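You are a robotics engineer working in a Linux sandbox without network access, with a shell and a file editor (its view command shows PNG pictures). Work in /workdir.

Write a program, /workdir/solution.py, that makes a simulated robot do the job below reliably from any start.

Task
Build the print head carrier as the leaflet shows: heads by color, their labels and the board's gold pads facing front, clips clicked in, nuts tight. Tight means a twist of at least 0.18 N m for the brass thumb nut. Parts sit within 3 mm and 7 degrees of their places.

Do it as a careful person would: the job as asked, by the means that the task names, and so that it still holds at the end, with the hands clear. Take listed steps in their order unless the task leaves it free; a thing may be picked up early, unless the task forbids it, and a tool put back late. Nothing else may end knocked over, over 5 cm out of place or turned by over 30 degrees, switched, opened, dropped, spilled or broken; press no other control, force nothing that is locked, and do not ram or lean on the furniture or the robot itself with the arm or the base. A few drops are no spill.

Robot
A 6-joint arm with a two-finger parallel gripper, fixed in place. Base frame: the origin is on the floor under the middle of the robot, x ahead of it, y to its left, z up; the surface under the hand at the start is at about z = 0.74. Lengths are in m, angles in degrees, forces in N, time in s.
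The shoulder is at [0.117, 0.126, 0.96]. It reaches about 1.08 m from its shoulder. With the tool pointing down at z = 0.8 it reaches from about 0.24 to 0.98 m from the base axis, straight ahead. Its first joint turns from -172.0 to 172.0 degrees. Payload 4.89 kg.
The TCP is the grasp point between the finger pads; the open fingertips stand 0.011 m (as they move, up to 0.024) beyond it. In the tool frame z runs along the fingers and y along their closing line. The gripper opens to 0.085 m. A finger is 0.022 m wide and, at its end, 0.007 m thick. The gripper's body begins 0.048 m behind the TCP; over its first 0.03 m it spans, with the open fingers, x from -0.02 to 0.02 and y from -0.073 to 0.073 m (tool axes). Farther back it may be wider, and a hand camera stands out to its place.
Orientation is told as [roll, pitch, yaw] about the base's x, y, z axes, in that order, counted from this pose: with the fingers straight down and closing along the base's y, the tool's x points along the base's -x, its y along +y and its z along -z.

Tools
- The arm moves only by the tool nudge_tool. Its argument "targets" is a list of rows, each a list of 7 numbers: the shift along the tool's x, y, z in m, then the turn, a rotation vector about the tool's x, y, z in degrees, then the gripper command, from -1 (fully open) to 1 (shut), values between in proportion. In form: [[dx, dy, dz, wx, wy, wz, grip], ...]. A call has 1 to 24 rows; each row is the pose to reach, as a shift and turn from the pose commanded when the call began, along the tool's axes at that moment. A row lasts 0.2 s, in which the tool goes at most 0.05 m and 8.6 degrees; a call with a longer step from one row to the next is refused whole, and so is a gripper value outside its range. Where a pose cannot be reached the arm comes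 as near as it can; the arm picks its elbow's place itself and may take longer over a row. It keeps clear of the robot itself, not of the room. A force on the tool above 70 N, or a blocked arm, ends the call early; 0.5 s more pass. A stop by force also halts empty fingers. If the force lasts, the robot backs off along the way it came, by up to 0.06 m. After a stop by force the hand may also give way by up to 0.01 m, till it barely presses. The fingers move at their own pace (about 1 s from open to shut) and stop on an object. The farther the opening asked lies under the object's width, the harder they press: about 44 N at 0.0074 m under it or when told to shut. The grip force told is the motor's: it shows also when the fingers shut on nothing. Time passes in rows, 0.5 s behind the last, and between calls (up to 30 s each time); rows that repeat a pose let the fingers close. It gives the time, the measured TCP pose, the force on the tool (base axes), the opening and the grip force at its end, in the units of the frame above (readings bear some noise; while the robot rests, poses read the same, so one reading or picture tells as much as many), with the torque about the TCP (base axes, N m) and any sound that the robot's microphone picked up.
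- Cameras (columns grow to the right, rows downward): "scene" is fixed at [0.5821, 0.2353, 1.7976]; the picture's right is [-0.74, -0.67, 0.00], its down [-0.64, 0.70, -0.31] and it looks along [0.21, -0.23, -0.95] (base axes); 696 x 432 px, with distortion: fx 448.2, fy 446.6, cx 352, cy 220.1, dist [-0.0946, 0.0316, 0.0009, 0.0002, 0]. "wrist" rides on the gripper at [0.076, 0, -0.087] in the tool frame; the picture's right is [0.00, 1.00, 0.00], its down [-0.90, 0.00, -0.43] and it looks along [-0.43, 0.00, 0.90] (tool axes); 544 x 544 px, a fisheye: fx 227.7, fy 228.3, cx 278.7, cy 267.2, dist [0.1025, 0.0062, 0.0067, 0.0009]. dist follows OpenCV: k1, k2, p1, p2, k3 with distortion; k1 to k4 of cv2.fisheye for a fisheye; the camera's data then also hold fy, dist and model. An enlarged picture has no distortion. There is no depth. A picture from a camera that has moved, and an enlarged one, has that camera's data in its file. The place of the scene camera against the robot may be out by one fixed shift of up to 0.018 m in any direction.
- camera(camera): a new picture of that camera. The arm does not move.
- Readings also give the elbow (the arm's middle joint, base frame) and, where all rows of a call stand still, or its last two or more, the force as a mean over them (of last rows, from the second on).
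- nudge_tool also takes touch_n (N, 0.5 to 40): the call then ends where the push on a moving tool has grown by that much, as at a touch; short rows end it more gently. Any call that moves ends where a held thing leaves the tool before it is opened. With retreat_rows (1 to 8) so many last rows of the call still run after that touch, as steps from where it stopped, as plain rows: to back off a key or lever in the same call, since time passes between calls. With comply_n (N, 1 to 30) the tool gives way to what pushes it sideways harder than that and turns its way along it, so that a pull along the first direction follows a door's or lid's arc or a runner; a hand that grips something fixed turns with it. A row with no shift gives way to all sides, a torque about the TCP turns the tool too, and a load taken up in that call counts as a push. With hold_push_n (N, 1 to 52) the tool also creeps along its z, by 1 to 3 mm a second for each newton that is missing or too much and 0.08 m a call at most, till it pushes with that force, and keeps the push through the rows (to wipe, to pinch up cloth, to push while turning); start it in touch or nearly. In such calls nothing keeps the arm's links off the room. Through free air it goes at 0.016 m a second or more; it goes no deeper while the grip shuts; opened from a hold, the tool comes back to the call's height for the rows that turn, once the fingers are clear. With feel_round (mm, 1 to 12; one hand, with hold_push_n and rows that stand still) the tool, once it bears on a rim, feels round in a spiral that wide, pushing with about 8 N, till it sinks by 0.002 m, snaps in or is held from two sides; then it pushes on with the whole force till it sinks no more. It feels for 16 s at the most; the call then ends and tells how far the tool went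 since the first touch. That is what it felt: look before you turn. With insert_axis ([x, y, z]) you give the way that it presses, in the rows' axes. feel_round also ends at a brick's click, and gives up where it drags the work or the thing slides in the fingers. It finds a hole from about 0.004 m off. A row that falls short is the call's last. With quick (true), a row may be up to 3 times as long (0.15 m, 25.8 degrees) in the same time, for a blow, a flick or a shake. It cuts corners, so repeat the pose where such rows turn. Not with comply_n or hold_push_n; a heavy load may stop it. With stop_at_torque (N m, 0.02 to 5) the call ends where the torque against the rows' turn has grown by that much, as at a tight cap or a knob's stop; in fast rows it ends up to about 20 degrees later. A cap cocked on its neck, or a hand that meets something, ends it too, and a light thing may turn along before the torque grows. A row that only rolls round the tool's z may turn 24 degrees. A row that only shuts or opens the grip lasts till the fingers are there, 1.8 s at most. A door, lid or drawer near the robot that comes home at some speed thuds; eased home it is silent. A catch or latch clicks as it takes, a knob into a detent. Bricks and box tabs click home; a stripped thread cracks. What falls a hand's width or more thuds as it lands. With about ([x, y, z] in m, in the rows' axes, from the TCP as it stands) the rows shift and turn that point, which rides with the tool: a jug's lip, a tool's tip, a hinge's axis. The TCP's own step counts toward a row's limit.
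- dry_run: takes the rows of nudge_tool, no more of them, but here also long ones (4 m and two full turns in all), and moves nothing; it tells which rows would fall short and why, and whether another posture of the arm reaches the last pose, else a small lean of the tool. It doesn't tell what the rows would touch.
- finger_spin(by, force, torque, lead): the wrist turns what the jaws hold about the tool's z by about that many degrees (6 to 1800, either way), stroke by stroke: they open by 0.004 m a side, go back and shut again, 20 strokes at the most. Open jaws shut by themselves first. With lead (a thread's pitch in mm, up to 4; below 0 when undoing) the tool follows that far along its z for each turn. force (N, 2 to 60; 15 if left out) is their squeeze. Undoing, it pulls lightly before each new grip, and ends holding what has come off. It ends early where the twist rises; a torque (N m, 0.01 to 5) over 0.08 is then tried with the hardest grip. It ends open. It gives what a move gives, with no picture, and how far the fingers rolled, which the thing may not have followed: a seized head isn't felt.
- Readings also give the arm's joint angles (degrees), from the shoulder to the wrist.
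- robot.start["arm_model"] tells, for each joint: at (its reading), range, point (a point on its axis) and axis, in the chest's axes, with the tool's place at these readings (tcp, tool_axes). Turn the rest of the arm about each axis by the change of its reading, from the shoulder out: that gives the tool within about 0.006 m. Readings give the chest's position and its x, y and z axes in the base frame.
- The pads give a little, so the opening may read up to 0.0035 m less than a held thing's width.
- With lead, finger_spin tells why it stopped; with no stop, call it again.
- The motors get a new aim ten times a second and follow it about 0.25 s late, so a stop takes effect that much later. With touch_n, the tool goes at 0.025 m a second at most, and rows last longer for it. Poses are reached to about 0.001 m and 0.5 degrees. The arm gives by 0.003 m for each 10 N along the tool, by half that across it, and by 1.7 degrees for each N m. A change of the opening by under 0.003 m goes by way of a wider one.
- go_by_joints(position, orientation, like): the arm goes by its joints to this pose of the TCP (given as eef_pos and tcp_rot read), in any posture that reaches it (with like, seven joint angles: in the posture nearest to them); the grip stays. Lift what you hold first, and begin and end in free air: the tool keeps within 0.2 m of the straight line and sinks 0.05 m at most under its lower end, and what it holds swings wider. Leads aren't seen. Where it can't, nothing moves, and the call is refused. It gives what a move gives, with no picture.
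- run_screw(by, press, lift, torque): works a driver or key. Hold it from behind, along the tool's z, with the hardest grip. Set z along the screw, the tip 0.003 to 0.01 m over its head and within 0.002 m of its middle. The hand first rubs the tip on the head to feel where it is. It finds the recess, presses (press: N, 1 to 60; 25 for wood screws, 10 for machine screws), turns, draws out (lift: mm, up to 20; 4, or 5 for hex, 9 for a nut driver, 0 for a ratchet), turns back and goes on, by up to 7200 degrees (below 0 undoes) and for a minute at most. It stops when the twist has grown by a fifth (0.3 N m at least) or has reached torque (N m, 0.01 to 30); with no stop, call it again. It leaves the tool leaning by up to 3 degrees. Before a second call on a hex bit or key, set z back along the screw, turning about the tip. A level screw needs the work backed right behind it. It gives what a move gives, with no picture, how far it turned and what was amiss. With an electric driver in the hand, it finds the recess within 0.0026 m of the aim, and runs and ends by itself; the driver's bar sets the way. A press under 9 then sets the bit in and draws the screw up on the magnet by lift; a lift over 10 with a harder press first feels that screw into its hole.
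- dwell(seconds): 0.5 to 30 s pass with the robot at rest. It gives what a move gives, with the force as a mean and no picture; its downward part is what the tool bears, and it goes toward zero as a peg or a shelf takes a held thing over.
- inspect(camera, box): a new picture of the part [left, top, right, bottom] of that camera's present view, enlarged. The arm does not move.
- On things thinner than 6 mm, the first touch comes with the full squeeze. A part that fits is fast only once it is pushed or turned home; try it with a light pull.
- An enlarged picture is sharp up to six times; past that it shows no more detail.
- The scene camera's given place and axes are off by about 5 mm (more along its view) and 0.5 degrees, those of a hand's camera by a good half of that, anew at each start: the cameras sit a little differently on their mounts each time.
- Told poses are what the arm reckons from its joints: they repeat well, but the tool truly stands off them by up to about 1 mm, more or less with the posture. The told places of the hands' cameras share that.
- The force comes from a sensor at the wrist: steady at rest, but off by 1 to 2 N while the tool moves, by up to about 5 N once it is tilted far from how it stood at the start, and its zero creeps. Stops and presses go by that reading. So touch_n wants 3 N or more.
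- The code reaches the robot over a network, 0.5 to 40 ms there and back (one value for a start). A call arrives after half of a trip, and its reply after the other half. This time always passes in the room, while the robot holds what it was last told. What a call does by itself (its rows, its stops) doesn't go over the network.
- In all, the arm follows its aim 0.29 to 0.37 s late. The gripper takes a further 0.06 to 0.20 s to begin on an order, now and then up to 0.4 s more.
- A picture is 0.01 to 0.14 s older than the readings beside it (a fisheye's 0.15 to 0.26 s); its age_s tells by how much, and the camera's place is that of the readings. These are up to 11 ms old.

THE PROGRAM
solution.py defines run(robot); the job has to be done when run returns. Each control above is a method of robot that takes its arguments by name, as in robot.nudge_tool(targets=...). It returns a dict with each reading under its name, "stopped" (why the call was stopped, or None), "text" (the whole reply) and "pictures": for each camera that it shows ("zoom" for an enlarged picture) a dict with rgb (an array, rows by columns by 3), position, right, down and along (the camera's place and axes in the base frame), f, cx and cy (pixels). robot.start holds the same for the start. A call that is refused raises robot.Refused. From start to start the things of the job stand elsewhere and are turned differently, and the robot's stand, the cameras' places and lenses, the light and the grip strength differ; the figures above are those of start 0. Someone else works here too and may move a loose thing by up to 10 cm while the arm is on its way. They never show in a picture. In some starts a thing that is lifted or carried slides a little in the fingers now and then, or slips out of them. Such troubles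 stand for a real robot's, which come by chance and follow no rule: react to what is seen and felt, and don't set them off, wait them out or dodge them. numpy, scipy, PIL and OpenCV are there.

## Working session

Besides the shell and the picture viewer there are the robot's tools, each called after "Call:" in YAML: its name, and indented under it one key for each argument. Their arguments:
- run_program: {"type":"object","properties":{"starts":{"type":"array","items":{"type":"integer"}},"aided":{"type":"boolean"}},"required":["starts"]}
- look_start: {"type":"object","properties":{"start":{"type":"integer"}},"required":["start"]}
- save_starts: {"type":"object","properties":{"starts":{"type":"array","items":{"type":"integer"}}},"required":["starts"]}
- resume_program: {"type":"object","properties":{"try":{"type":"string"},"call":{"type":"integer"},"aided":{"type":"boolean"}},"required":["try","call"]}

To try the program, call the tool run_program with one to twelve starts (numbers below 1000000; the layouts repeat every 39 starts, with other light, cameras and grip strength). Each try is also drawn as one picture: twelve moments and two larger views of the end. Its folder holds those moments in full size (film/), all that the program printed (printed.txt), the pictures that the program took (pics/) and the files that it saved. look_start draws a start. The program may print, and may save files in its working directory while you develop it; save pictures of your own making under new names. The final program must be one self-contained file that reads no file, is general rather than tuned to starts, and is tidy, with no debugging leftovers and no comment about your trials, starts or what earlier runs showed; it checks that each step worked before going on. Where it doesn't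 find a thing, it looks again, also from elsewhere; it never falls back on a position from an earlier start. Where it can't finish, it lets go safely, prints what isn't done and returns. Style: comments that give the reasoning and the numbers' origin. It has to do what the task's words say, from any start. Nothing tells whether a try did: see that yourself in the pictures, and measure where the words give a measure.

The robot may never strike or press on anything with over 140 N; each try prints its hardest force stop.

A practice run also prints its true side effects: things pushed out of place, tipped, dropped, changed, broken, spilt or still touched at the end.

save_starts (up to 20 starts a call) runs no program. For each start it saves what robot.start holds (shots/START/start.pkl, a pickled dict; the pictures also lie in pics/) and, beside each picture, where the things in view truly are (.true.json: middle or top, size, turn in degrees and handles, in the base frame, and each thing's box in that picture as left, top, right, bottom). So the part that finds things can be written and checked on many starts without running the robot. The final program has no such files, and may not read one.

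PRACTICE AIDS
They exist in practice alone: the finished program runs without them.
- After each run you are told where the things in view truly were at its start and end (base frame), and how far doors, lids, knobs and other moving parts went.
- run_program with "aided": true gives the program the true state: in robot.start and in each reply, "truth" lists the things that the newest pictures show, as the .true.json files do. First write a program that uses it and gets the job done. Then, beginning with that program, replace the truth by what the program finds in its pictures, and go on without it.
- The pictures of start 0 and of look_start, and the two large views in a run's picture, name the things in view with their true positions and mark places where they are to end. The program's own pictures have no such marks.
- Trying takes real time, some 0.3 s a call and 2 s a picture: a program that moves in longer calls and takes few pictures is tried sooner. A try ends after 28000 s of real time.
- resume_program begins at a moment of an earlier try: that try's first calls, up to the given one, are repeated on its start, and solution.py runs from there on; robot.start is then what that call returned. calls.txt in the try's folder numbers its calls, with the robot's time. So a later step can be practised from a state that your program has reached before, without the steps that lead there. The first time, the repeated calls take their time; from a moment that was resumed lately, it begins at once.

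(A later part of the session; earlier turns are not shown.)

```bash
cd /workdir; cat src/10_geometry.py src/20_things.py
```

```text
import itertools
from functools import cached_property

import cv2
import numpy as np
from scipy.ndimage import gaussian_filter1d
from scipy.spatial.transform import Rotation

# ---------------------------------------------------------------------------
# Geometry. Lengths are in mm, angles in degrees, poses are 4 x 4 matrices.
# ---------------------------------------------------------------------------

X, Y, Z = np.eye(3)
TABLE = 740.0  # height of the bench top, from the task


def pose(axes=np.eye(3), place=(0, 0, 0)):
    result = np.eye(4)
    result[:3, :3], result[:3, 3] = axes, place
    return result


def shift(*place):
    return pose(place=np.ravel(place))


def turn(axis, angle):
    return pose(Rotation.from_rotvec(axis * float(angle), degrees=True).as_matrix())


def twist(six):
    """The pose given by a shift and a rotation vector."""
    return pose(Rotation.from_rotvec(six[3:], degrees=True).as_matrix(), six[:3])


def untwist(frame):
    return np.r_[frame[:3, 3], Rotation.from_matrix(frame[:3, :3]).as_rotvec(degrees=True)]


def inv(frame):
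    return pose(frame[:3, :3].T, -frame[:3, :3].T @ frame[:3, 3])


def moved(frame, points):
    return np.asarray(points, float) @ frame[:3, :3].T + frame[:3, 3]


def norm(vector):
    return np.linalg.norm(vector, axis=-1)


def unit(vector):
    return vector / np.maximum(norm(vector), 1e-9)[..., None]


def apart(a, b):
    """Distance and angle between two poses."""
    six = untwist(inv(a) @ b)
    return norm(six[:3]), norm(six[3:])


def heading(frame):
    return np.degrees(np.arctan2(frame[1, 0], frame[0, 0]))


def on_table(x, y, yaw):
    return shift(x, y, TABLE) @ turn(Z, yaw)


def corners(box):
    """The corners of a box given as (x0, x1, y0, y1, z0, z1)."""
    return np.array(list(itertools.product(box[0:2], box[2:4], box[4:6])), float)


class Solid:
    """A set of boxes in space, for tests of room and of sight."""

    def __init__(self, middle, axes, half):
        self.middle, self.axes, self.half = middle, axes, half

    @staticmethod
    def of(boxes, frame=np.eye(4)):
        boxes = np.array(boxes, float).reshape(-1, 3, 2)
        return Solid(moved(frame, boxes.mean(2)), np.tile(frame[:3, :3], (len(boxes), 1, 1)),
                     abs(boxes[:, :, 1] - boxes[:, :, 0]) / 2)

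    @staticmethod
    def join(solids):
        solids = [Solid.of([])] + list(solids)
        return Solid(*(np.concatenate([getattr(s, key) for s in solids])
                       for key in ("middle", "axes", "half")))

    def gap(self, other, most=30.0):
        """Room between two solids by separating axes, up to `most`; below 0 they overlap."""
        offset = other.middle[None] - self.middle[:, None]
        i, j = np.nonzero(norm(offset) - norm(self.half)[:, None] - norm(other.half)[None] < most)
        if not len(i):
            return most
        a, b = self.axes[i].transpose(0, 2, 1), other.axes[j].transpose(0, 2, 1)
        ways = np.concatenate([a, b, np.cross(a[:, :, None], b[:, None]).reshape(-1, 9, 3)], 1)
        ways = unit(np.where(norm(ways)[..., None] > 1e-3, ways, a[:, :1]))
        room = (abs(ways @ offset[i, j][..., None])
                - abs(ways @ self.axes[i]) @ self.half[i][..., None]
                - abs(ways @ other.axes[j]) @ other.half[j][..., None])
        return min(most, room.max(1).min())

    def beneath(self, points, radius):
        """Which points have a box within `radius` of the plumb line through them."""
        offset = (points[:, None] - self.middle) * [1, 1, 0]
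        outside = abs(np.einsum("pbi,bij->pbj", offset, self.axes)) - self.half
        return norm(np.maximum(outside, 0)).min(1) < radius

    def lowest(self):
        return (self.middle[:, 2] - (abs(self.axes[:, 2]) * self.half).sum(1)).min()

    def hides(self, eye, points, margin=0.3):
        """Which points are hidden from the eye; the margin keeps a box off its own edges."""
        hidden = np.zeros(len(points), bool)
        for middle, axes, half in zip(self.middle, self.axes, self.half - margin):
            start = (points - middle) @ axes
            way = (eye - points) @ axes + 1e-9
            low, high = (-half - start) / way, (half - start) / way
            enter, leave = np.minimum(low, high).max(1), np.maximum(low, high).min(1)
            hidden |= (enter < leave) & (leave > 0) & (enter < 1)
        return hidden


class Shape:
    """A rigid thing: boxes that take up room, and short pieces of edge that show in pictures."""

    def __init__(self, piece=4.0):
        self.piece, self.boxes, self.rows = piece, [], []

    @staticmethod
    def of(boxes):
        shape = Shape()
        shape.boxes = list(boxes)
        return shape.done()

    def line(self, a, b, face, other=None, radius=0.0):
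        """An edge between two faces with these normals, or a marking on one face."""
        a, b = np.array(a, float), np.array(b, float)
        trim = min(radius + 0.7, norm(b - a) / 4) / norm(b - a)  # corners blur: leave them out
        cuts = np.linspace(trim, 1 - trim, 1 + max(1, round(norm(b - a) / self.piece)))
        for s, t in zip(cuts, cuts[1:]):
            self.rows.append(np.r_[a + s * (b - a), a + t * (b - a), face,
                                   face if other is None else other, radius])
        return self

    def ring(self, points, face):
        for a, b in zip(points, np.roll(points, -1, 0)):
            self.line(a, b, face)
        return self

    def circle(self, middle, axis, radius, rim=False):
        """A hole's mouth or, with `rim`, the end of a cylinder."""
        across = np.roll(axis, 1)
        angles = np.linspace(0, 2 * np.pi, 25 if rim else 11)
        out = np.outer(np.cos(angles), across) + np.outer(np.sin(angles), np.cross(axis, across))
        ends = middle + out * radius / np.cos(angles[1] / 2) ** (2 / 3)  # chords straddle the arc
        for k in range(len(angles) - 1):
            side = unit(out[k] + out[k + 1]) if rim else axis
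            self.rows.append(np.r_[ends[k], ends[k + 1], axis, side, 0])
        return self

    def block(self, *box):
        self.boxes.append(box)
        return self

    def box(self, *box, radius=0.6, foot=True):
        """A box with rounded edges; without `foot` its lower edges don't show."""
        limits = np.sort(np.reshape(box, (3, 2)), axis=1)
        for along, (s, t) in itertools.product(range(3), itertools.product((0, 1), repeat=2)):
            i, j = (along + 1) % 3, (along + 2) % 3
            ends = np.zeros((2, 3))
            ends[:, along], ends[:, i], ends[:, j] = limits[along], limits[i, s], limits[j, t]
            if foot or ends[:, 2].max() > limits[2, 0]:
                self.line(*ends, np.eye(3)[i] * (2 * s - 1), np.eye(3)[j] * (2 * t - 1), radius)
        return self.block(*limits.ravel())

    def done(self):
        self.rows, self.solid = np.array(self.rows), Solid.of(self.boxes)
        self.points = np.concatenate([corners(box) for box in self.boxes])
        self.low, self.high = self.points.min(0), self.points.max(0)
        self.size, self.middle = self.high - self.low, (self.high + self.low) / 2
        return self

    def at(self, frame):
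        return Solid.of(self.boxes, frame)

    def seen_from(self, eye):
        """The ends of the edge pieces that face the eye, and which of them are outline.

        A rounded edge shows as outline where the line of sight grazes it, else at its middle.
        """
        ends, first, second, radius = np.split(self.rows, [6, 9, 12], axis=1)
        ends = ends.reshape(-1, 2, 3)
        sight = unit(eye - ends.mean(1))
        facing = np.c_[(sight * first).sum(1), (sight * second).sum(1)]
        outline = (facing.max(1) > 0) & (facing.min(1) <= 0)
        graze = unit(np.cross(ends[:, 1] - ends[:, 0], sight))
        graze *= np.sign((graze * (first + second)).sum(1))[:, None]
        out = np.where(outline[:, None], graze, unit(first + second))
        shown = (facing.max(1) > 0.05) & ~self.solid.hides(eye, ends.mean(1))
        ends = ends + (radius * (out - first - second))[:, None]
        return ends[shown], outline[shown]


# ---------------------------------------------------------------------------
# The carrier and its parts, as measured in close-up pictures.
# Carrier frame: x to the right seen from the front, y to the back, z up from the bench.
# Part frame: the origin is the middle of the underside; the axes are the carrier's once fitted.
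# ---------------------------------------------------------------------------

DECK, RIM, BAY_RIM, BLOCK_TOP, STUD_TIP, POST_TOP, PIN_TIP = 24, 32.6, 57.8, 44, 57, 88, 97
PLAY = 0.35  # between a part and each wall of its pocket
PATCHES = {"black": -36, "cyan": -12, "magenta": 12, "yellow": 36}  # x of each head's bay
PATCH_Y, PATCH_Z = -59.6, 44.1  # the colour patches on the bays' front wall


def centred(x, y, low, high, at=(0, 0)):
    return at[0] - x / 2, at[0] + x / 2, at[1] - y / 2, at[1] + y / 2, low, high


def rectangle(box):
    """The corners, in turn, of a box that is flat along one axis."""
    points = np.unique(corners(box), axis=0)
    return points[[0, 1, 3, 2]]


class Rest:
    """A way for a part to rest: its pose on the bench at yaw 0, and how it then looks."""

    def __init__(self, frame, shape, colours):
        self.frame, self.shape, self.colours = frame, shape, colours
        self.tipped = round(1 - frame[2, 2])  # 0 upright, 1 lying, 2 upside down


class Kind:
    """What is known about one kind of part.

    hold: the box that the pads squeeze.
    tips: how high the fingertips stay over its underside when it is fitted, and on the bench.
    turns: the turns about z after which it looks and fits the same.
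    marks: the edges of what tells its sides apart.
    """

    def __init__(self, name, colour, shape, hold, tips, turns=(0, 180), marks=None):
        self.name, self.colour, self.shape, self.hold = name, colour, shape.done(), hold
        self.tips, self.turns, self.marks = tips, turns, marks and marks.block(*hold).done()
        self.rests = [Rest(np.eye(4), shape, (colour,))]  # upright first, then as it may land
        for tip in (turn(X, 90), turn(X, -90), turn(Y, 90), turn(Y, -90), turn(X, 180)):
            *base, height = abs(moved(tip, shape.size))
            known = any(moved(rest.frame @ turn(Z, yaw), tip[2, :3])[2] - rest.frame[2, 3] > 0.99
                        for rest in self.rests for yaw in turns)
            if height < 3.5 * min(base) and not known:
                self.rests.append(Rest(shift(0, 0, height / 2) @ tip @ shift(-shape.middle), shape, (colour,)))

    def alike(self, a, b):
        """Whether two poses face the same way, as far as this kind's symmetry goes."""
        return any(apart(a @ turn(Z, yaw), b)[1] < 20 for yaw in self.turns)


def bored_block(name, colour, length, radius):
    """A bearing or the felt: 20 by 20, with the rod's bore above its middle."""
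    body = centred(length, 20, 0, 20)
    shape, marks = Shape(3).box(*body, radius=radius), Shape()
    for edges, s in itertools.product((shape, marks), (1, -1)):
        edges.circle(np.array([s * length / 2, 0, 13.5]), s * X, 4.35)
    return Kind(name, colour, shape, body, (10.5, 3), marks=marks)


def pronged_clip(name, colour, x, y, shoulder, top, prong):
    shape = Shape(3).box(*centred(x, y, 0, shoulder), radius=0.8)
    for s in (1, -1):
        shape.box(*centred(x, prong, shoulder, top, (0, s * (y - prong) / 2)), radius=0.8, foot=False)
    return Kind(name, colour, shape, centred(x, y, 0, top), (10.5, 3))


def holed(shape, pitch, radius, top):
    for x in {pitch / 2, -pitch / 2}:
        shape.circle(np.array([x, 0, top]), Z, radius).circle(x * X, -Z, radius)
    return shape


def patches(*boxes):
    """The borders of flat patches, each on the side of a part that it faces."""
    shape = Shape()
    for box in boxes:
        points = rectangle(box)
        shape.ring(points, (np.ptp(points, axis=0) == 0) * np.sign(points[0]))
    return shape


def print_head(colour):
    body = centred(20, 44, 0, 64)
    label, contacts = centred(16, 0, 34, 61, (0, -22.2)), centred(14, 0, 12, 38, (0, 22.1))
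    # Its fingertips stay above the board, which stands right behind the heads.
    return Kind(colour + " print head", colour, Shape(5).box(*body, radius=0.8), body, (48, 30), (0,),
                patches(label, contacts))


BEARING = bored_block("rod bearing", "bronze", 18, 0.9)
FELT = bored_block("oil felt", "felt", 14, 1.2)
COVER = Kind("bearing cover", "white",
             holed(Shape(6).box(*centred(132, 28, 0, 6), radius=0.5)
                   .box(*centred(56, 16, 6, 18), radius=1, foot=False), 108, 3.5, 6),
             centred(56, 16, 6, 18), (7.5, 7.5))
# The knurled body stands 3 mm clear of the bench; three turned boxes stand in for its roundness.
NUT = Kind("brass thumb nut", "brass",
           holed(Shape(3).block(*centred(24, 9, 3, 16)).block(*centred(9, 24, 3, 16))
                 .block(*centred(18, 18, 3, 16)).block(*centred(10, 10, 0, 3))
                 .circle(16 * Z, Z, 13, rim=True), 0, 3.25, 16),
           centred(25.6, 25.6, 3, 16), (7, 3), tuple(range(0, 360, 30)), Shape().circle(0 * Z, -Z, 5))
ANCHOR = Kind("belt anchor", "orange", Shape(3).box(*centred(32, 12, 0, 21)), centred(32, 12, 0, 21), (10.5, 3),
              marks=patches(*(centred(1.6, 8, 21.8, 21.8, (3.2 * k, 0)) for k in range(-3, 4))))  # ribs
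CLAMP = pronged_clip("cable clamp", "teal", 14, 30, 18, 24, 4)
FORK = pronged_clip("encoder fork", "purple", 16, 22, 17, 27, 8)
SENSOR = Kind("line sensor", "red",
              Shape(3).box(*centred(14, 14, 0, 24), radius=0.8).block(*centred(6, 6, 24, 27.5)),
              centred(14, 14, 0, 24), (10.5, 3), (0, 90, 180, 270), Shape().circle(24 * Z, Z, 5))  # its lens
BOARD = Kind("contact board", "green", Shape(5).box(*centred(96, 2, 0, 46), radius=0.3),
             centred(96, 2, 0, 46), (33, 30), (0,),
             patches(*(centred(4, 0, z - 2.5, z + 2.5, (x + dx, -1.2))  # pads in front, chips behind
                       for x in PATCHES.values() for dx in (-3.5, 3.5) for z in (25, 33)),
                     *(centred(14, 0, 31, 41, (x, 2.5)) for x in (-22, 22))))
HEADS = [print_head(colour) for colour in PATCHES]
LATCH = Kind("latch bar", "black", holed(Shape(6).box(*centred(132, 18, 0, 15), radius=0.6), 116, 3.6, 15),
             centred(132, 18, 0, 15), (3, 3))
del LATCH.rests[-1]  # it is the same either way up
# The board's wooden stand, in the frame of the board that stands in it.
STAND = Shape().box(*centred(70, 44, -6, 0)).box(*centred(70, 27, 0, 12)).done()
BOARD.rests[0] = Rest(shift(0, 0, 6), Shape(5).box(*BOARD.hold, radius=0.3).box(*STAND.boxes[0], radius=1)
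                      .box(*STAND.boxes[1], radius=1, foot=False).done(), ("green", "wood"))


class Seat:
    """Where a part belongs, how far over that it first meets its guide, and whether it clicks."""

    def __init__(self, kind, x, y, z=DECK, mouth=RIM, clicks=False, bias=0.0):
        self.kind, self.frame, self.entry, self.clicks = kind, shift(x, y, z), mouth - z, clicks
        self.bias = bias


# In the leaflet's order.
SEATS = ([Seat(BEARING, -28, 24), Seat(FELT, 0, 24), Seat(BEARING, 28, 24),
          Seat(COVER, 0, 24, BLOCK_TOP, STUD_TIP)]
         + [Seat(NUT, x, 24, BLOCK_TOP + 6, STUD_TIP) for x in (-54, 54)]
         + [Seat(ANCHOR, 0, 64, clicks=True), Seat(CLAMP, 86, -14, clicks=True),
            Seat(SENSOR, -86, -52, clicks=True), Seat(FORK, -86, -8, clicks=True),
            Seat(BOARD, 0, -7, mouth=56)]
         + [Seat(kind, PATCHES[kind.colour], -34, mouth=BAY_RIM, clicks=True, bias=-0.7) for kind in HEADS]
         + [Seat(LATCH, 0, -34, POST_TOP, PIN_TIP, clicks=True)])


def carrier_shape(fine):
    """The carrier. Its rims have edges only 1.5 mm apart, so a first, rough fit leaves them out."""
    shape = Shape(7).box(*centred(229.4, 167.4, 0, 6), radius=1)
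    for box in ((-100, 100, -64, 6), (-66, 66, 6, 42), (-22, 22, 42, 76)):
        shape.ring(rectangle((*box, DECK, DECK)), Z).block(*box, DECK - 4, DECK)
    shape.ring(rectangle((-40, 40, -81, -69, 6, 6)), Z)  # the label
    for x in PATCHES.values():
        shape.ring(rectangle(centred(18, 0, PATCH_Z - 8.2, PATCH_Z + 8.2, (x, PATCH_Y))), -Y)
    for s in (1, -1):
        shape.box(*centred(10, 14, DECK, POST_TOP, (58 * s, -34)), radius=0.8, foot=False)
        shape.box(*centred(14, 20, DECK, BLOCK_TOP, (54 * s, 24)), radius=0.8, foot=False)
        shape.block(*centred(6, 6, POST_TOP, PIN_TIP, (58 * s, -34)))
        shape.block(*centred(6, 6, BLOCK_TOP, STUD_TIP, (54 * s, 24)))
        shape.block(*centred(10, 3, DECK, 44, (68 * s, -34)))  # the post's rib
        shape.block(*centred(9, 10.2, DECK, 56, (47 * s, -7)))  # the board's guide
    shape.block(-51, 51, -59.3, -56.4, DECK, BAY_RIM).block(-49, 49, -11.6, -9, DECK, RIM - 1)
    for x in range(-48, 49, 24):
        shape.block(*centred(3.3, 44.7, DECK, BAY_RIM - 1, (x, -34)))
    for seat in SEATS:
        if seat.entry == RIM - DECK:
            (x, y), at = seat.kind.shape.size[:2] + 2 * PLAY, seat.frame[:2, 3]
            for s in (1, -1):  # walls 3 mm thick, chamfered by 1.4 mm inside
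                shape.block(*centred(3, y + 6, DECK, RIM - 0.5, at + [s * (x + 3) / 2, 0]))
                shape.block(*centred(x + 6, 3, DECK, RIM - 0.5, at + [0, s * (y + 3) / 2]))
            for grown, z in ((6, RIM), (2.8, RIM), (0, RIM - 1.4)) if fine else ():
                shape.ring(rectangle(centred(x + grown, y + grown, z, z, at)), Z)
    return shape.done()


ROUGH_CARRIER, CARRIER = carrier_shape(False), carrier_shape(True)


# The leaflet leans back by 35 degrees or more; it is given 30, and 15 mm to spare at each side.
LEAFLET_WIDTH = 432
LEAFLET = Shape().block(-231, 231, -3, 30, -10, 310).block(-231, 231, 20, 140, 0, 100).done()
LEAFLET_LEAN = turn(X, -30)
# The carrier is screwed to the middle of the bench, which has a wall along its right edge.
BENCH = (-610, 610, -400, 420)
WALL = (BENCH[1] - 10, 900, -900, 900, -100, 1200)
```

```bash
cd /workdir; cat src/30_arm.py
```

```text
# ---------------------------------------------------------------------------
# The arm and its hand
# ---------------------------------------------------------------------------

DOWN = pose(np.diag([-1.0, 1.0, -1.0]))  # the tool at roll = pitch = yaw = 0
FULL_OPENING = 85.0
# The hand camera's nominal place and axes (right, down, along) in the tool frame.
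MOUNT = pose(np.array([Y, unit(np.array([-0.9027, 0, -0.4303])),
                       unit(np.array([-0.4303, 0, 0.9027]))]).T, (76.4, 0, -86.2))


def tool_pose(place, yaw, lean=0.0):
    """The tool at this place; a lean above 0 swings the fingers away from the camera's side."""
    return shift(place) @ turn(Z, yaw) @ turn(Y, -lean) @ DOWN


def fingertip(opening):
    """How far the fingertips stand beyond the TCP: they move on an arc (from side views)."""
    return np.interp(opening, [0, 21, 34, 55, 70, 85], [24.5, 24.2, 23.3, 20.5, 16.7, 11.0])


def hand_boxes(opening):
    """The hand in the tool frame (from side views): pads first, then links, body, camera, plug."""
    y, tip = opening / 2, fingertip(opening)
    finger = [(-11, 11, y, y + 7.3, tip - 37.5, tip),
              (-8, 8, y + 7, y + 14, tip - 43, tip - 7),
              (-15, 15, y, min(y + 37, 76), tip - 55, tip - 41),
              (-19, 19, y / 2, min(y + 49, 76), tip - 72, tip - 55),
              (-20, 20, 0, min(y + 63, 76), tip - 115, tip - 72)]
    return ([(a, b, s * c, s * d, e, f) for a, b, c, d, e, f in finger for s in (1, -1)]
            + [(-40, 40, -40, 40, -190, -86), (60, 102, -16, 16, -130, -80),
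               (-56, -30, -16, 16, -140, -80)])


class Kinematics:
    """Closed-form kinematics of the arm in its elbow-up posture, sized from arm_model."""

    def __init__(self, start):
        model = start["arm_model"]
        point, axis = 1000 * np.array(model["point"]), np.array(model["axis"])
        self.base = 1000 * np.array(start["chest position"]) + point[0]
        self.upper = norm(np.cross(point[3] - point[1], axis[1]))
        self.fore = norm(np.cross(point[4] - point[3], axis[1]))
        self.aside = (point[5] - point[0]) @ axis[1]
        self.link = abs((point[6] - point[5]) @ axis[5])
        self.tool = (1000 * np.array(model["tcp"]) - point[5]) @ axis[6]
        self.roll_limit = model["range"][6][1] - 3

    def wrist(self, place, way):
        """For a TCP and tool axis: the last joints' crossing, the arm plane's normal, axis 5."""
        cross = place - self.tool * way
        x, y, _ = cross - self.base
        swing = np.arctan2(y, x) - np.arcsin(min(1.0, self.aside / np.hypot(x, y)))
        normal = np.array([-np.sin(swing), np.cos(swing), 0])
        return cross, normal, unit(np.cross(way, normal))

    def roll(self, tool):
        """The last joint's angle."""
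        way = tool[:3, 2]
        fifth = self.wrist(tool[:3, 3], way)[2]
        return np.degrees(np.arctan2(tool[:3, 1] @ fifth, tool[:3, 1] @ np.cross(fifth, way)))

    def spare(self, tool):
        """How much reach is left at this pose; below 0 the arm can't take it."""
        cross, normal, fifth = self.wrist(tool[:3, 3], tool[:3, 2])
        span = norm(cross - self.link * fifth - self.aside * normal - self.base)
        if abs(self.roll(tool)) > self.roll_limit or abs(tool[:3, 2] @ normal) > 0.85:
            return -100.0  # at the roll's stop, or near the wrist's singularity
        return min(self.upper + self.fore - span, span - 230)  # folded closer, it meets itself

    def links(self, tool):
        """The wrist's housings (about 90 mm across) and the forearm's end, as boxes."""
        way = tool[:3, 2]
        cross, normal, fifth = self.wrist(tool[:3, 3], way)
        second = pose(np.c_[fifth, np.cross(way, fifth), way], cross)
        first = pose(np.c_[fifth, normal, np.cross(fifth, normal)], cross - self.link * fifth)
        return Solid.join([Solid.of([(-55, 60, -45, 45, -45, 55)], second),
                           Solid.of([(-45, 45, -190, 60, -45, 45)], first)])

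    def coordinates(self, tool):
        """Place, yaw and lean; the yaw is counted so that going by it never passes the roll's stop."""
        _, _, z, w = Rotation.from_matrix((tool @ DOWN)[:3, :3]).as_quat()
        x, y, _ = tool[:3, 3] - self.base
        yaw, bearing = np.degrees([2 * np.arctan2(z, w), np.arctan2(y, x)])
        yaw += 360 * round((bearing - self.roll(tool) - yaw) / 360)
        return np.r_[tool[:3, 3], yaw, untwist(turn(Z, -yaw) @ tool @ DOWN)[3:5]]

    def between(self, a, b, step, swing=8.0):
        """Poses from a to b on a straight line; a part in a leaning grasp stays upright on it."""
        first = self.coordinates(a)
        change = self.coordinates(b) - first
        count = int(max(norm(change[:3]) / step, (abs(change[3]) + norm(change[4:])) / swing)) + 1
        return [shift(c[:3]) @ turn(Z, c[3]) @ twist([0, 0, 0, *c[4:], 0]) @ DOWN
                for c in first + np.outer(np.arange(1, count + 1) / count, change)]


class Hand:
    """Drives the arm to poses in the base frame; nudge_tool itself only takes relative rows."""

    def __init__(self, robot):
        self.robot, self.arm = robot, Kinematics(robot.start)
        self.reply, self.grip = robot.start, FULL_OPENING
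        self.bias = np.zeros(3)  # from the pose readings to the frame of the camera's told places
        self.heard = ""
        self.aim = self.measured

    @property
    def measured(self):
        axes = Rotation.from_euler("xyz", self.reply["tcp_rot"], degrees=True).as_matrix()
        return pose(axes, 1000 * np.array(self.reply["eef_pos"]) + self.bias) @ DOWN

    @property
    def opening(self):
        return 1000 * self.reply["opening"]

    @property
    def force(self):
        return np.array(self.reply["contact_force"])

    def note(self, reply, poses=()):
        """Takes in a reply. Rows count from the aim, which a stop or a short row resets."""
        self.reply, stopped = reply, reply["stopped"]
        self.heard += reply.get("heard") or ""
        measured = self.measured
        if len(poses) and stopped and "on the row's line" in stopped:
            way = [a @ twist(s * untwist(inv(a) @ b)) for a, b in zip([self.aim, *poses], poses)
                   for s in np.linspace(0, 1, 11)]
            self.aim = min(way, key=lambda p: norm(p[:3, 3] - measured[:3, 3]))
        elif stopped or not len(poses):
            self.aim = measured
        elif norm(self.force) > 4:  # the arm gives under load, so its pose says little of the aim
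            self.aim = poses[-1]
        else:
            distance, angle = apart(poses[-1], measured)
            # Poses are reached to about 0.3 mm; a blend is better than either aim or reading.
            share = 1 if distance > 2 or angle > 1 else 0.4
            self.aim = poses[-1] @ twist(share * untwist(inv(poses[-1]) @ measured))
        return reply

    def rows(self, poses, grip=None, **options):
        """Runs through the poses in one call, a row each; tells whether the arm got to the last."""
        self.grip = self.grip if grip is None else grip
        command = float(np.clip(1 - 2 * self.grip / FULL_OPENING, -1, 1))
        targets = [[*map(float, untwist(inv(self.aim) @ p) / [1000, 1000, 1000, 1, 1, 1]), command]
                   for p in poses]
        reply = self.note(self.robot.nudge_tool(targets=targets, **options), poses)
        return not reply["stopped"] and "out of reach" not in reply["text"]

    def go(self, *stations, step=42.0, grip=None, **options):
        """Goes on straight lines through the stations; a repeated last row lets the arm settle."""
        poses = [self.aim]
        for station in stations:
            poses += self.arm.between(poses[-1], station, step)
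        calls = [poses[k:k + 20] for k in range(1, len(poses), 20)]  # each under half a turn
        return all(self.rows(part + part[-1:], grip, **options) for part in calls)

        return self.rows([self.aim] * 2, opening)
```

```bash
cd /workdir; cat src/40_sight.py src/45_eye.py src/50_spot.py
```

```text
# ---------------------------------------------------------------------------
# Pictures, and fitting shapes to their edges
# ---------------------------------------------------------------------------

class View:
    """An enlarged (hence undistorted) picture of the hand camera."""

    def __init__(self, picture, tool, opening):
        self.rgb, self.focal = picture["rgb"], picture["f"]
        self.centre = np.array([picture["cx"], picture["cy"]])
        axes = Rotation.from_matrix(np.c_[picture["right"], picture["down"], picture["along"]])
        self.told = pose(axes.as_matrix(), 1000 * np.array(picture["position"]))
        self.camera, self.tool, self.opening = self.told, tool, opening
        self.hand = Solid.of(hand_boxes(opening)[:11], inv(MOUNT))
        # The square root evens out the grain between light and shade.
        self.tone = cv2.GaussianBlur(16 * np.sqrt(self.rgb.astype(np.float32) + 4), (0, 0), 0.6)

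    @property
    def eye(self):
        return self.camera[:3, 3]

    def pixels(self, seen):
        """Pixels of points given in the camera's frame."""
        return self.focal * seen[..., :2] / np.maximum(seen[..., 2:], 1.0) + self.centre

    def project(self, points):
        return self.pixels(moved(inv(self.camera), points))

    def inside(self, pixels, margin=4):
        return ((pixels > margin) & (pixels < np.array(self.rgb.shape[1::-1]) - margin)).all(-1)

    def on_plane(self, pixels, height):
        rays = np.concatenate([(pixels - self.centre) / self.focal,
                               np.ones(np.shape(pixels)[:-1] + (1,))], -1) @ self.camera[:3, :3].T
        return self.eye + rays * ((height - self.eye[2]) / np.minimum(rays[..., 2:], -1e-3))

    def scale(self, point):
        """Pixels per mm at a point."""
        return self.focal / max(moved(inv(self.camera), point)[2], 1.0)

    @property
    def table_scale(self):
        """Pixels per mm on the bench, as far as the camera's height tells."""
        return 0.9 * self.focal / (self.eye[2] - TABLE)

    def cover(self, shape, frame, origin=(0, 0), size=None):
        """A mask of the pixels that a shape takes up, in the picture or a part of it."""
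        mask = np.zeros(self.rgb.shape[:2] if size is None else size, np.uint8)
        for box in (self.project(moved(frame, shape.points)) - origin).reshape(-1, 8, 2):
            hull = cv2.convexHull(np.int32(8 * np.clip(box, -3000, 3000)))
            cv2.fillConvexPoly(mask, hull, 1, shift=3)
        return mask

    @cached_property
    def tints(self):
        """Per pixel, log red/green, log green/blue and log brightness, less the bench's nearby.

        Taken against the bench, they hardly depend on the lamp, the camera or the arm's shadow.
        """
        red, green, blue = cv2.split(np.log(cv2.GaussianBlur(self.rgb + np.float32(12), (0, 0), 0.8)))
        raw = np.dstack([red - green, green - blue, (red + green + blue) / 3])
        small = raw[::4, ::4]
        even = norm(small - cv2.blur(small, (5, 5))) < 0.04
        tan = even & (small[..., 0] > -0.06) & (small[..., 0] < 0.35) & (abs(small[..., 1] - 0.3) < 0.22)
        usual = np.median(small[tan] if tan.any() else small.reshape(-1, 3), axis=0)
        bench = np.float32(even & (abs(small - usual) < [0.05, 0.12, 0.9]).all(-1))
        # The felt has nearly the bench's colour, so patches of its size don't count as bench.
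        width = 2 * int(3 * self.table_scale) + 1
        bench = cv2.morphologyEx(bench, cv2.MORPH_OPEN, np.ones((width, width), np.uint8))[..., None]
        sums = np.dstack([small * bench, bench])
        sums = cv2.GaussianBlur(sums, (0, 0), 3) + 0.03 * cv2.GaussianBlur(sums, (0, 0), 12)
        sums += 1e-4 * np.append(usual, 1).astype(np.float32)
        return raw - cv2.resize(sums[..., :3] / sums[..., 3:], raw.shape[1::-1])

    def slopes(self, ends, reach):
        """The contrast across pieces of edge (two pixels each), up to `reach` pixels aside.

        Colours are averaged along the piece first, which brings faint edges out of the grain.
        """
        along = ends[:, 1] - ends[:, 0]
        normal = unit(np.c_[-along[:, 1], along[:, 0]])
        offsets = np.arange(-np.ceil(reach) - 2, np.ceil(reach) + 2.1, 0.5)
        grid = (ends[:, 0, None, None] + np.linspace(0, 1, 8)[:, None, None] * along[:, None, None]
                + offsets[:, None] * normal[:, None, None]).astype(np.float32)
        colours = cv2.remap(self.tone, grid.reshape(len(ends), -1, 2), None, cv2.INTER_LINEAR,
                            borderMode=cv2.BORDER_REPLICATE).reshape(len(ends), 8, -1, 3).mean(1)
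        return offsets, normal, 2 * norm(gaussian_filter1d(colours, 1.0, axis=1, order=1))

    def edges(self, ends, reach):
        """For each piece, the likeliest edge's pixel, the piece's normal and a weight up to 1."""
        offsets, normal, slope = self.slopes(ends, reach)
        peak = (slope >= np.roll(slope, 1, 1)) & (slope > np.roll(slope, -1, 1))
        # Beyond a clear contrast, nearness counts for more than strength.
        merit = (peak * np.minimum(slope, 12 + 0.1 * slope) * np.exp(-(offsets / reach) ** 2)
                 * (abs(offsets) <= reach))
        best, rows = np.clip(merit.argmax(1), 1, len(offsets) - 2), np.arange(len(ends))
        before, at, after = (slope[rows, best + k] for k in (-1, 0, 1))
        found = offsets[best] + 0.25 * (before - after) / np.minimum(before - 2 * at + after, -1e-6)
        weight = (merit.max(1) > 0) * np.clip((at - 2) / 8, 0, 1)  # the grain's slope is about 2
        return ends.mean(1) + found[:, None] * normal, normal, weight

    def slide(self, shape, frame, reach):
        """The level shift, up to about `reach` mm, that lays a shape best on edges, and how well."""
        middle = moved(frame, shape.middle)
        ends = self.project(moved(frame, shape.seen_from(moved(inv(frame), self.eye))[0]))
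        ends, reach = ends[self.inside(ends).all(1)], reach * self.scale(middle)
        if not len(ends):
            return np.zeros(3), 0.0
        offsets, normal, slope = self.slopes(ends, reach)
        slope = gaussian_filter1d(np.minimum(slope, 12), 2.0, axis=1)
        steps = np.array(list(itertools.product(np.linspace(-reach, reach, 41), repeat=2)))
        steps = steps[norm(steps) <= reach]
        merit = slope[np.arange(len(ends)), np.int32(2 * (steps @ normal.T - offsets[0]) + 0.5)].mean(1)
        return self.on_plane(self.project(middle) + steps[merit.argmax()], middle[2]) - middle, merit.max()


def fit(shape, views, place, spread, reaches, blockers=None, inner=0.4, start=0.0):
    """Fits a shape to the edges in the views, by Gauss-Newton steps with ever shorter reach.

    place(values, k) gives the shape's pose in the frame of camera k; the values are expected
    within `spread` of 0. blockers[k] is what stands in the way, in that camera's frame.
    Edges inside the outline count by `inner`. Gives the values and the support: the share of
    the outline that lies on an edge, half of it counted in the direction where that share is
    least, so that a bar's long sides can't vouch for its ends.
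    """
    spread = np.array(spread, float)
    values, support = np.zeros(len(spread)) + start, 0.0
    for reach in reaches:
        pieces = []
        for k, view in enumerate(views):
            frame = place(values, k)
            ends, outline = shape.seen_from(inv(frame)[:3, 3])
            seen = moved(frame, ends)
            pixels = view.pixels(seen)
            keep = view.inside(pixels).all(1) & (norm(pixels[:, 1] - pixels[:, 0]) > 1)
            if blockers:
                keep &= ~blockers[k].hides(np.zeros(3), seen.mean(1), -0.3)
            if keep.sum() < 4:
                continue
            middle, scale = ends[keep].mean(1), view.focal / seen[keep, :, 2].mean()
            found, normal, weight = view.edges(pixels[keep], max(1.5, reach * scale))
            per_mm = max(scale, 2.0)  # coarser pictures can't place an edge any better

            def miss(trial):
                return ((view.pixels(moved(place(trial, k), middle)) - found) * normal).sum(1)

            now = miss(values)
            slope = np.array([miss(values + 0.01 * e) - now for e in np.eye(len(values))]).T / 0.01
            pieces.append((slope / per_mm, now / per_mm, weight, outline[keep], normal))
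        if not pieces:
            return values, 0.0
        slope, miss_mm, weight, outline, normal = map(np.concatenate, zip(*pieces))
        step = np.zeros(len(values))
        for _ in range(6):  # Cauchy weights drop wrong matches; a good one is off by 0.25 mm
            left = miss_mm + slope @ step
            trust = (weight * np.where(outline, 1, inner) / 0.25 ** 2
                     / (1 + (left / (0.35 * reach)) ** 2))
            step = -np.linalg.solve((slope.T * trust) @ slope + np.diag(spread ** -2),
                                    (slope.T * trust) @ miss_mm + values / spread ** 2)
        values = values + step
        hit = (abs(miss_mm + slope @ step) < 0.4) * np.minimum(2 * weight, 1)
        angles = np.radians(range(0, 180, 15))
        facing = (normal[outline] @ [np.cos(angles), np.sin(angles)]) ** 2
        shares = hit[outline] @ facing / np.maximum(facing.sum(0), 2)
        support = (shares.min() + hit[outline].sum() / max(outline.sum(), 8)) / 2
    return values, support


class Eye:
    """The hand camera, with the error of its mount once that is known."""

    def __init__(self, hand):
        self.hand, self.lens = hand, hand.robot.start["pictures"]["wrist"]
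        self.error = np.eye(4)  # the true camera in the frame of the told one
        self.biases = []

    @property
    def mount(self):
        return MOUNT @ self.error

    def shoot(self, box):
        reply = self.hand.robot.inspect(camera="wrist", box=[int(round(v)) for v in box])
        view = View(reply["pictures"]["zoom"], self.hand.aim, self.hand.opening)
        view.camera = view.told @ self.error
        self.biases.append((view.told @ inv(MOUNT))[:3, 3] - 1000 * np.array(self.hand.reply["eef_pos"]))
        self.hand.bias = np.mean(self.biases, axis=0)
        dbg("bias", self.biases[-1], self.hand.bias) if len(self.biases) % 10 == 0 else 0  #DBG
        return view

    def wide(self):
        """The widest window that the hand leaves free: about 60 degrees, above the fingers."""
        x, y = self.lens["cx"], self.lens["cy"]
        return self.shoot([x - 108, y - 160, x + 108, y + 32])

    def at(self, points, margin=8):
        """A window round the points; 92 pixels is the sixfold enlargement that is still sharp."""
        seen = moved(inv(self.hand.aim @ self.mount), points)
        angle = np.minimum(np.arctan2(norm(seen[:, :2]), seen[:, 2]), 0.95)[:, None]
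        bent = angle * np.polyval([*self.lens["dist"][::-1], 1], angle ** 2) * unit(seen[:, :2])
        pixels = bent * [self.lens["f"], self.lens["fy"]] + [self.lens["cx"], self.lens["cy"]]
        middle = (pixels.max(0) + pixels.min(0)) / 2
        half = np.maximum(np.ptp(pixels, axis=0) / 2 + margin, 40)
        return self.shoot(np.clip([*(middle - half), *(middle + half)], 0, 543))


# ---------------------------------------------------------------------------
# Finding things on the bench
# ---------------------------------------------------------------------------

# Colours in terms of View.tints: the hue (the angle of the first two tints) and its spread, the
# range of saturation (their length), and the range of brightness. They were read off pictures
# under many lamps. Black and brass have a second row for where they mirror the lamp.
COLOURS = [
    ("red", -2, 18, 0.25, 9, -9, 9), ("orange", 42, 14, 0.33, 9, -9, 9),
    ("wood", 49, 14, 0.13, 0.9, -9, 0), ("bronze", 53, 14, 0.13, 0.9, -9, 9),
    ("brass", 76, 18, 0.15, 1.1, -9, 9), ("brass", 110, 35, 0.05, 0.45, 0.15, 9),
    ("yellow", 86, 14, 0.3, 9, -9, 9), ("felt", 102, 36, 0.04, 0.6, -9, 9),
    ("green", 138, 22, 0.2, 9, -9, 9), ("teal", 187, 12, 0.25, 9, -9, 9),
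    ("cyan", 211, 16, 0.28, 9, -9, 9), ("white", 240, 28, 0.055, 0.33, -0.6, 9),
    ("purple", 286, 16, 0.28, 9, -9, 9), ("magenta", 326, 17, 0.35, 9, -9, 9),
    ("black", 0, 999, 0.001, 0.4, -9, -0.8), ("black", 250, 28, 0.07, 0.4, -9, 0)]


def likeness(view, *colours):
    """How well each pixel has one of the colours, from 0 to 1."""
    a, b, light = cv2.split(view.tints)
    saturation, hue = cv2.cartToPolar(a, b, angleInDegrees=True)
    maps = []
    for _, middle, spread, least, most, darkest, brightest in (c for c in COLOURS if c[0] in colours):
        off = (hue - middle + 180) % 360 - 180
        # Light from the bench tints shadows tan: in the dark, such hues need more saturation.
        excess = saturation - least + (0.2 * np.minimum(light, 0) if 30 < middle < 120 else 0)
        within = np.minimum.reduce([2 * excess / least, 3 * (1 - saturation / most),
                                    2 * (light - darkest), 2 * (brightest - light)])
        maps.append(np.exp(-0.5 * (off / spread) ** 4) * np.clip(within + 0.5, 0, 1))
    return np.max(maps, axis=0)


def level(values):
    """A shift along the bench and a turn about its normal."""
    return twist([values[0], values[1], 0, 0, 0, values[2]])


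class Part:
    """A part as it was seen: `spot` is its place and yaw on the bench."""

    def __init__(self, kind, rest, spot, merit=1.0):
        self.kind, self.rest, self.spot, self.merit = kind, rest, spot, merit

    @property
    def frame(self):
        return self.spot @ self.rest.frame

    @property
    def middle(self):
        return moved(self.frame, self.kind.shape.middle)

    @property
    def solid(self):
        return self.rest.shape.at(self.frame)

    def outline(self, view, colour, yaws, reach):
        """Moves, by up to `reach` mm and one of the yaws, to where it covers most of its colour."""
        scale, pixel = view.scale(self.middle), view.project(self.middle)
        shrink = min(1.0, 45 / (scale * norm(self.rest.shape.size)))  # a coarse match will do
        half, slack = int(scale * norm(self.rest.shape.size) * 0.75), int(scale * reach)
        corner = np.round(pixel) - half
        grid = np.float32([[shrink, 0, shrink * (slack - corner[0])],
                           [0, shrink, shrink * (slack - corner[1])]])
        window = cv2.warpAffine(cv2.GaussianBlur(colour, (0, 0), 0.4 / shrink) - 0.35, grid,
                                (int(2 * shrink * (half + slack)) + 1,) * 2)
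        best = (-np.inf,)
        for yaw in yaws:
            mask = view.cover(self.rest.shape, self.spot @ turn(Z, yaw) @ self.rest.frame, corner,
                              (2 * half, 2 * half))
            mask = cv2.resize(np.float32(mask), None, None, shrink, shrink, cv2.INTER_AREA)
            _, score, _, at = cv2.minMaxLoc(cv2.matchTemplate(window, mask, cv2.TM_CCORR))
            best = max(best, (score, yaw, at))
        found = view.on_plane(pixel + np.array(best[2]) / shrink - slack, self.middle[2])
        self.spot = shift(found - self.middle) @ self.spot @ turn(Z, best[1])

    def settled(self, view, colour):
        """The part fitted to the edges, and rated by them and by the colour inside and around."""
        inverse, grain = inv(view.camera), max(1.0, 2 / view.scale(self.middle))
        shape, spot = self.rest.shape, self.spot
        values, support = fit(shape, [view], lambda v, _: inverse @ spot @ level(v) @ self.rest.frame,
                              [3, 3, 10], grain * np.array([2.5, 2, 1.5, 1, 0.7, 0.5]), [view.hand])
        part = Part(self.kind, self.rest, spot @ level(values))
        inside, width = view.cover(shape, part.frame), 2 * int(3 * view.scale(self.middle)) + 1
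        around = cv2.dilate(inside, np.ones((width, width), np.uint8)) - inside
        shown = view.inside(view.project(moved(part.frame, shape.points)), 0).mean()
        contrast = max(0.0, cv2.mean(colour, inside)[0] - cv2.mean(colour, around)[0])
        part.merit = shown * support * contrast ** 0.5 * (0.9 if self.rest.tipped else 1)
        return part

    def fitted(self, view, colour):
        """As settled(), with a second start in case shadow or glare has misled the colour."""
        part, length = self.settled(view, colour), max(self.rest.shape.size)
        # A small part's outline says little of its yaw.
        yaws = range(0, 180, 15) if length < 40 and part.merit < 0.75 and self.kind is not NUT else (0,)
        slides = [view.slide(part.rest.shape, part.spot @ turn(Z, yaw) @ part.rest.frame, 4 + length / 10)
                  for yaw in yaws]
        (aside, _), yaw = max(zip(slides, yaws), key=lambda slide: slide[0][1])
        if norm(aside) < 1 and not yaw:
            return part
        other = Part(self.kind, self.rest, shift(aside) @ part.spot @ turn(Z, yaw))
        return max(part, other.settled(view, colour), key=lambda p: p.merit)

    def marked(self, view):
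        """Up to 0.6 if the marks that face the camera show, down to -0.4 if not; 0 if none face it."""
        if not self.kind.marks:
            return 0.0
        ends = view.project(moved(self.frame, self.kind.marks.seen_from(moved(inv(self.frame), view.eye))[0]))
        ends = ends[view.inside(ends).all(1)]
        return view.edges(ends, 1.5)[2].mean() - 0.4 if len(ends) else 0.0

    def oriented(self, view, rests):
        """The likeliest of the ways to fill this part's outline, and its lead over the next."""
        kind, options = self.kind, []
        colour, extent = likeness(view, *self.rest.colours), abs(self.rest.frame[:3, :3] @ kind.shape.size)
        for rest, yaw in itertools.product(rests, (0, 90, 180, 270)):
            part = Part(kind, rest, self.spot @ turn(Z, yaw))
            if (abs(abs((turn(Z, yaw) @ rest.frame)[:3, :3] @ kind.shape.size) - extent).max() < 2.5
                    and not any(kind.alike(part.frame, other.frame) for other in options)):
                options.append(part.settled(view, colour))
        scores = [part.merit + part.marked(view) - 0.05 * part.rest.tipped for part in options]
        dbg("oriented", [(p.rest.tipped, p.merit, p.marked(view)) for p in options])  #DBG
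        return options[np.argmax(scores)], max(scores) - max(sorted(scores)[:-1], default=-1)


def spot_parts(view, kind, rests, allowed):
    """The places in a view, among the allowed pixels, that may hold a part of this kind."""
    found, colours = [], {rest.colours: likeness(view, *rest.colours) for rest in rests}
    blur = np.median(kind.shape.size) / 4.5 * view.table_scale  # so that smaller specks don't stand out
    heat = cv2.GaussianBlur(colours[rests[0].colours] * allowed, (0, 0), blur)
    for _ in range(5):
        _, warmth, _, pixel = cv2.minMaxLoc(heat)
        if warmth < 0.25:
            break
        tries = []
        for rest in rests:
            colour, length = colours[rest.colours], max(rest.shape.size)
            height, step = moved(rest.frame, rest.shape.middle)[2], 400 / max(length, 40)
            part = Part(kind, rest, on_table(*view.on_plane(np.array(pixel), TABLE + height)[:2], 0))
            part.outline(view, colour * allowed, np.arange(0, 180, 2 * step), length / 2)
            part.outline(view, colour * allowed, np.arange(-1.5, 1.6, 0.5) * step, 5)
            tries.append(part.fitted(view, colour))
            if tries[-1].merit > 0.85:
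                break
        found.append(max(tries, key=lambda p: p.merit))
        heat *= cv2.dilate(view.cover(found[-1].rest.shape, found[-1].frame), np.ones((9, 9), np.uint8)) == 0
        cv2.circle(heat, pixel, int(2 * blur), 0, -1)
    return found


def spot_held(view, mount, load, standing):
    """How a part sits in the fingers: its pose in the tool frame, and the support for it.

    One picture says little about depth. While the part still stands on the bench its height is
    known, so the picture gives its place along the pads. A later change is a slide downward.
    """
    camera, down = inv(mount), -view.tool[2, :3]
    pads = shift(0, 0, fingertip(view.opening) - 6) @ turn(Y, np.degrees(np.arctan2(down[0], down[2])))
    blockers = [Solid.of(hand_boxes(view.opening)[:2 if load.kind is BOARD else 11], camera)]

    def place(v, _):
        return camera @ pads @ twist(v) @ inv(pads) @ load.held

    # Each trial: how far it may go along the pads, downward and in pitch; its start; its doubt.
    if standing:
        trials = [((2, 0.3, 0.3), x, 0, abs(x) / 200) for x in (0, -2, 2, -4, 4)]
    else:
        trials = ([((0.25, 0.25, 0.2), 0, 0, 0)]
                  + [((0.25, 4, 1.5), 0, z, 0.04 + z / 300) for z in (0, 3, 6, 9, 13)]
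                  + [((3, 3, 1.5), x, z, 0.12 if max(load.shape.size) > 60 else 0.3)
                     for x in (0, -3, 3) for z in (0, 4)])
    results = []
    for (along, downward, pitch), x, z, doubt in trials:
        values, support = fit(load.shape, [view], place, [along, 0.35, downward, 0.3, pitch, 0.4],
                              [2, 1.5, 1, 0.7, 0.5], blockers, start=np.array([x, 0, z, 0, 0, 0]))
        results.append((support - doubt - max(0, abs(values[0]) - 2 * along) / 5, support, values))
    _, support, values = max(results, key=lambda result: result[0])
    dbg("in hand", "A" if standing else "B", values, support)  #DBG
    return mount @ place(values, 0), support


def spot_carrier(view):
    """The carrier's pose, from a cyan and a magenta patch side by side and then from its edges."""
    patches = []
    for colour in ("cyan", "magenta"):
        _, _, stats, middles = cv2.connectedComponentsWithStats(np.uint8(likeness(view, colour) > 0.4))
        patches.append(view.on_plane(middles[1:][stats[1:, 4] > 12], TABLE + PATCH_Z))
    best, least = None, 0.6
    for cyan, magenta in itertools.product(*patches):
        x, y, _ = magenta - cyan
        if abs(np.hypot(x, y) - 24) > 5:
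            continue
        for off in (0, -4, 4):  # two patches give the yaw to some degrees only
            guess = (on_table(*(cyan + magenta)[:2] / 2, np.degrees(np.arctan2(y, x)) + off)
                     @ shift(0, -PATCH_Y, 0))
            values, support = fit(ROUGH_CARRIER, [view],
                                  lambda v, _: inv(view.camera) @ guess @ level(v) @ shift(0, 0, v[3]),
                                  [5, 5, 4, 3], [8, 6, 4, 3, 2, 1.5], inner=1)
            if support > least:
                best, least = guess @ level(values), support
    return best


def calibrate(views, carrier):
    """The carrier's pose and the camera's error on its mount, from views at different yaws.

    As the hand turns, the mount's error turns with it while the carrier stays; that tells the
    two apart. Each view may also be off by the arm's own error, some tenths of a mm.
    """
    def place(v, k):
        return inv(views[k].told @ twist(v[3:9])) @ shift(v[9 + 3 * k:12 + 3 * k]) @ carrier @ level(v)

    spread, blockers = [9, 9, 3] + [4] * 3 + [0.25] * 3 + [0.3] * 3 * len(views), [v.hand for v in views]
    values = np.r_[np.zeros(9), np.ravel([v.slide(ROUGH_CARRIER, carrier, 14)[0] for v in views])]
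    for _ in range(3):  # a view that settled on wrong edges starts anew from what the others say
        values, _ = fit(ROUGH_CARRIER, views, place, spread, [3, 3, 2, 1.5, 1], blockers, 1, values)
        values[9:] = 0
    values, support = fit(CARRIER, views, place, spread, [1, 0.7, 0.6, 0.5], blockers, 1, values)
    dbg("calibrate", values[:9], support, values[9:].reshape(-1, 3).T)  #DBG
    return carrier @ level(values), twist(values[3:9]), support


def spot_leaflet(views, carrier):
    """The middle and yaw of the leaflet's foot: the longest straight border of white behind the carrier."""
    points = []
    for view in views:
        white = np.argwhere(likeness(view, "white")[::3, ::3] > 0.5)[:, ::-1] * 3.0
        points.append(moved(inv(carrier), view.on_plane(white, TABLE)))
    points = np.concatenate(points)
    points = points[(points[:, 1] > 88) & (points[:, 1] < 420) & (abs(points[:, 0]) < 500)]
    best, least = None, 200
    for yaw in range(-40, 41):
        x, y, _ = moved(turn(Z, -yaw), points).T
        before = np.cumsum(np.histogram(y, np.arange(0, 450, 2))[0])
        jump = before[16:] - 2 * before[8:-8] + before[:-16]
        if jump.max() > least:
            least, foot = jump.max(), 2 * jump.argmax() + 18
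            along = np.sort(x[(y > foot) & (y < foot + 60)])
            counts = np.searchsorted(along, along + LEAFLET_WIDTH) - np.arange(len(along))
            along = along[counts.argmax():][:counts.max()]
            best = carrier @ turn(Z, yaw) @ shift((along[0] + along[-1]) / 2, foot, 0)
    return best
```

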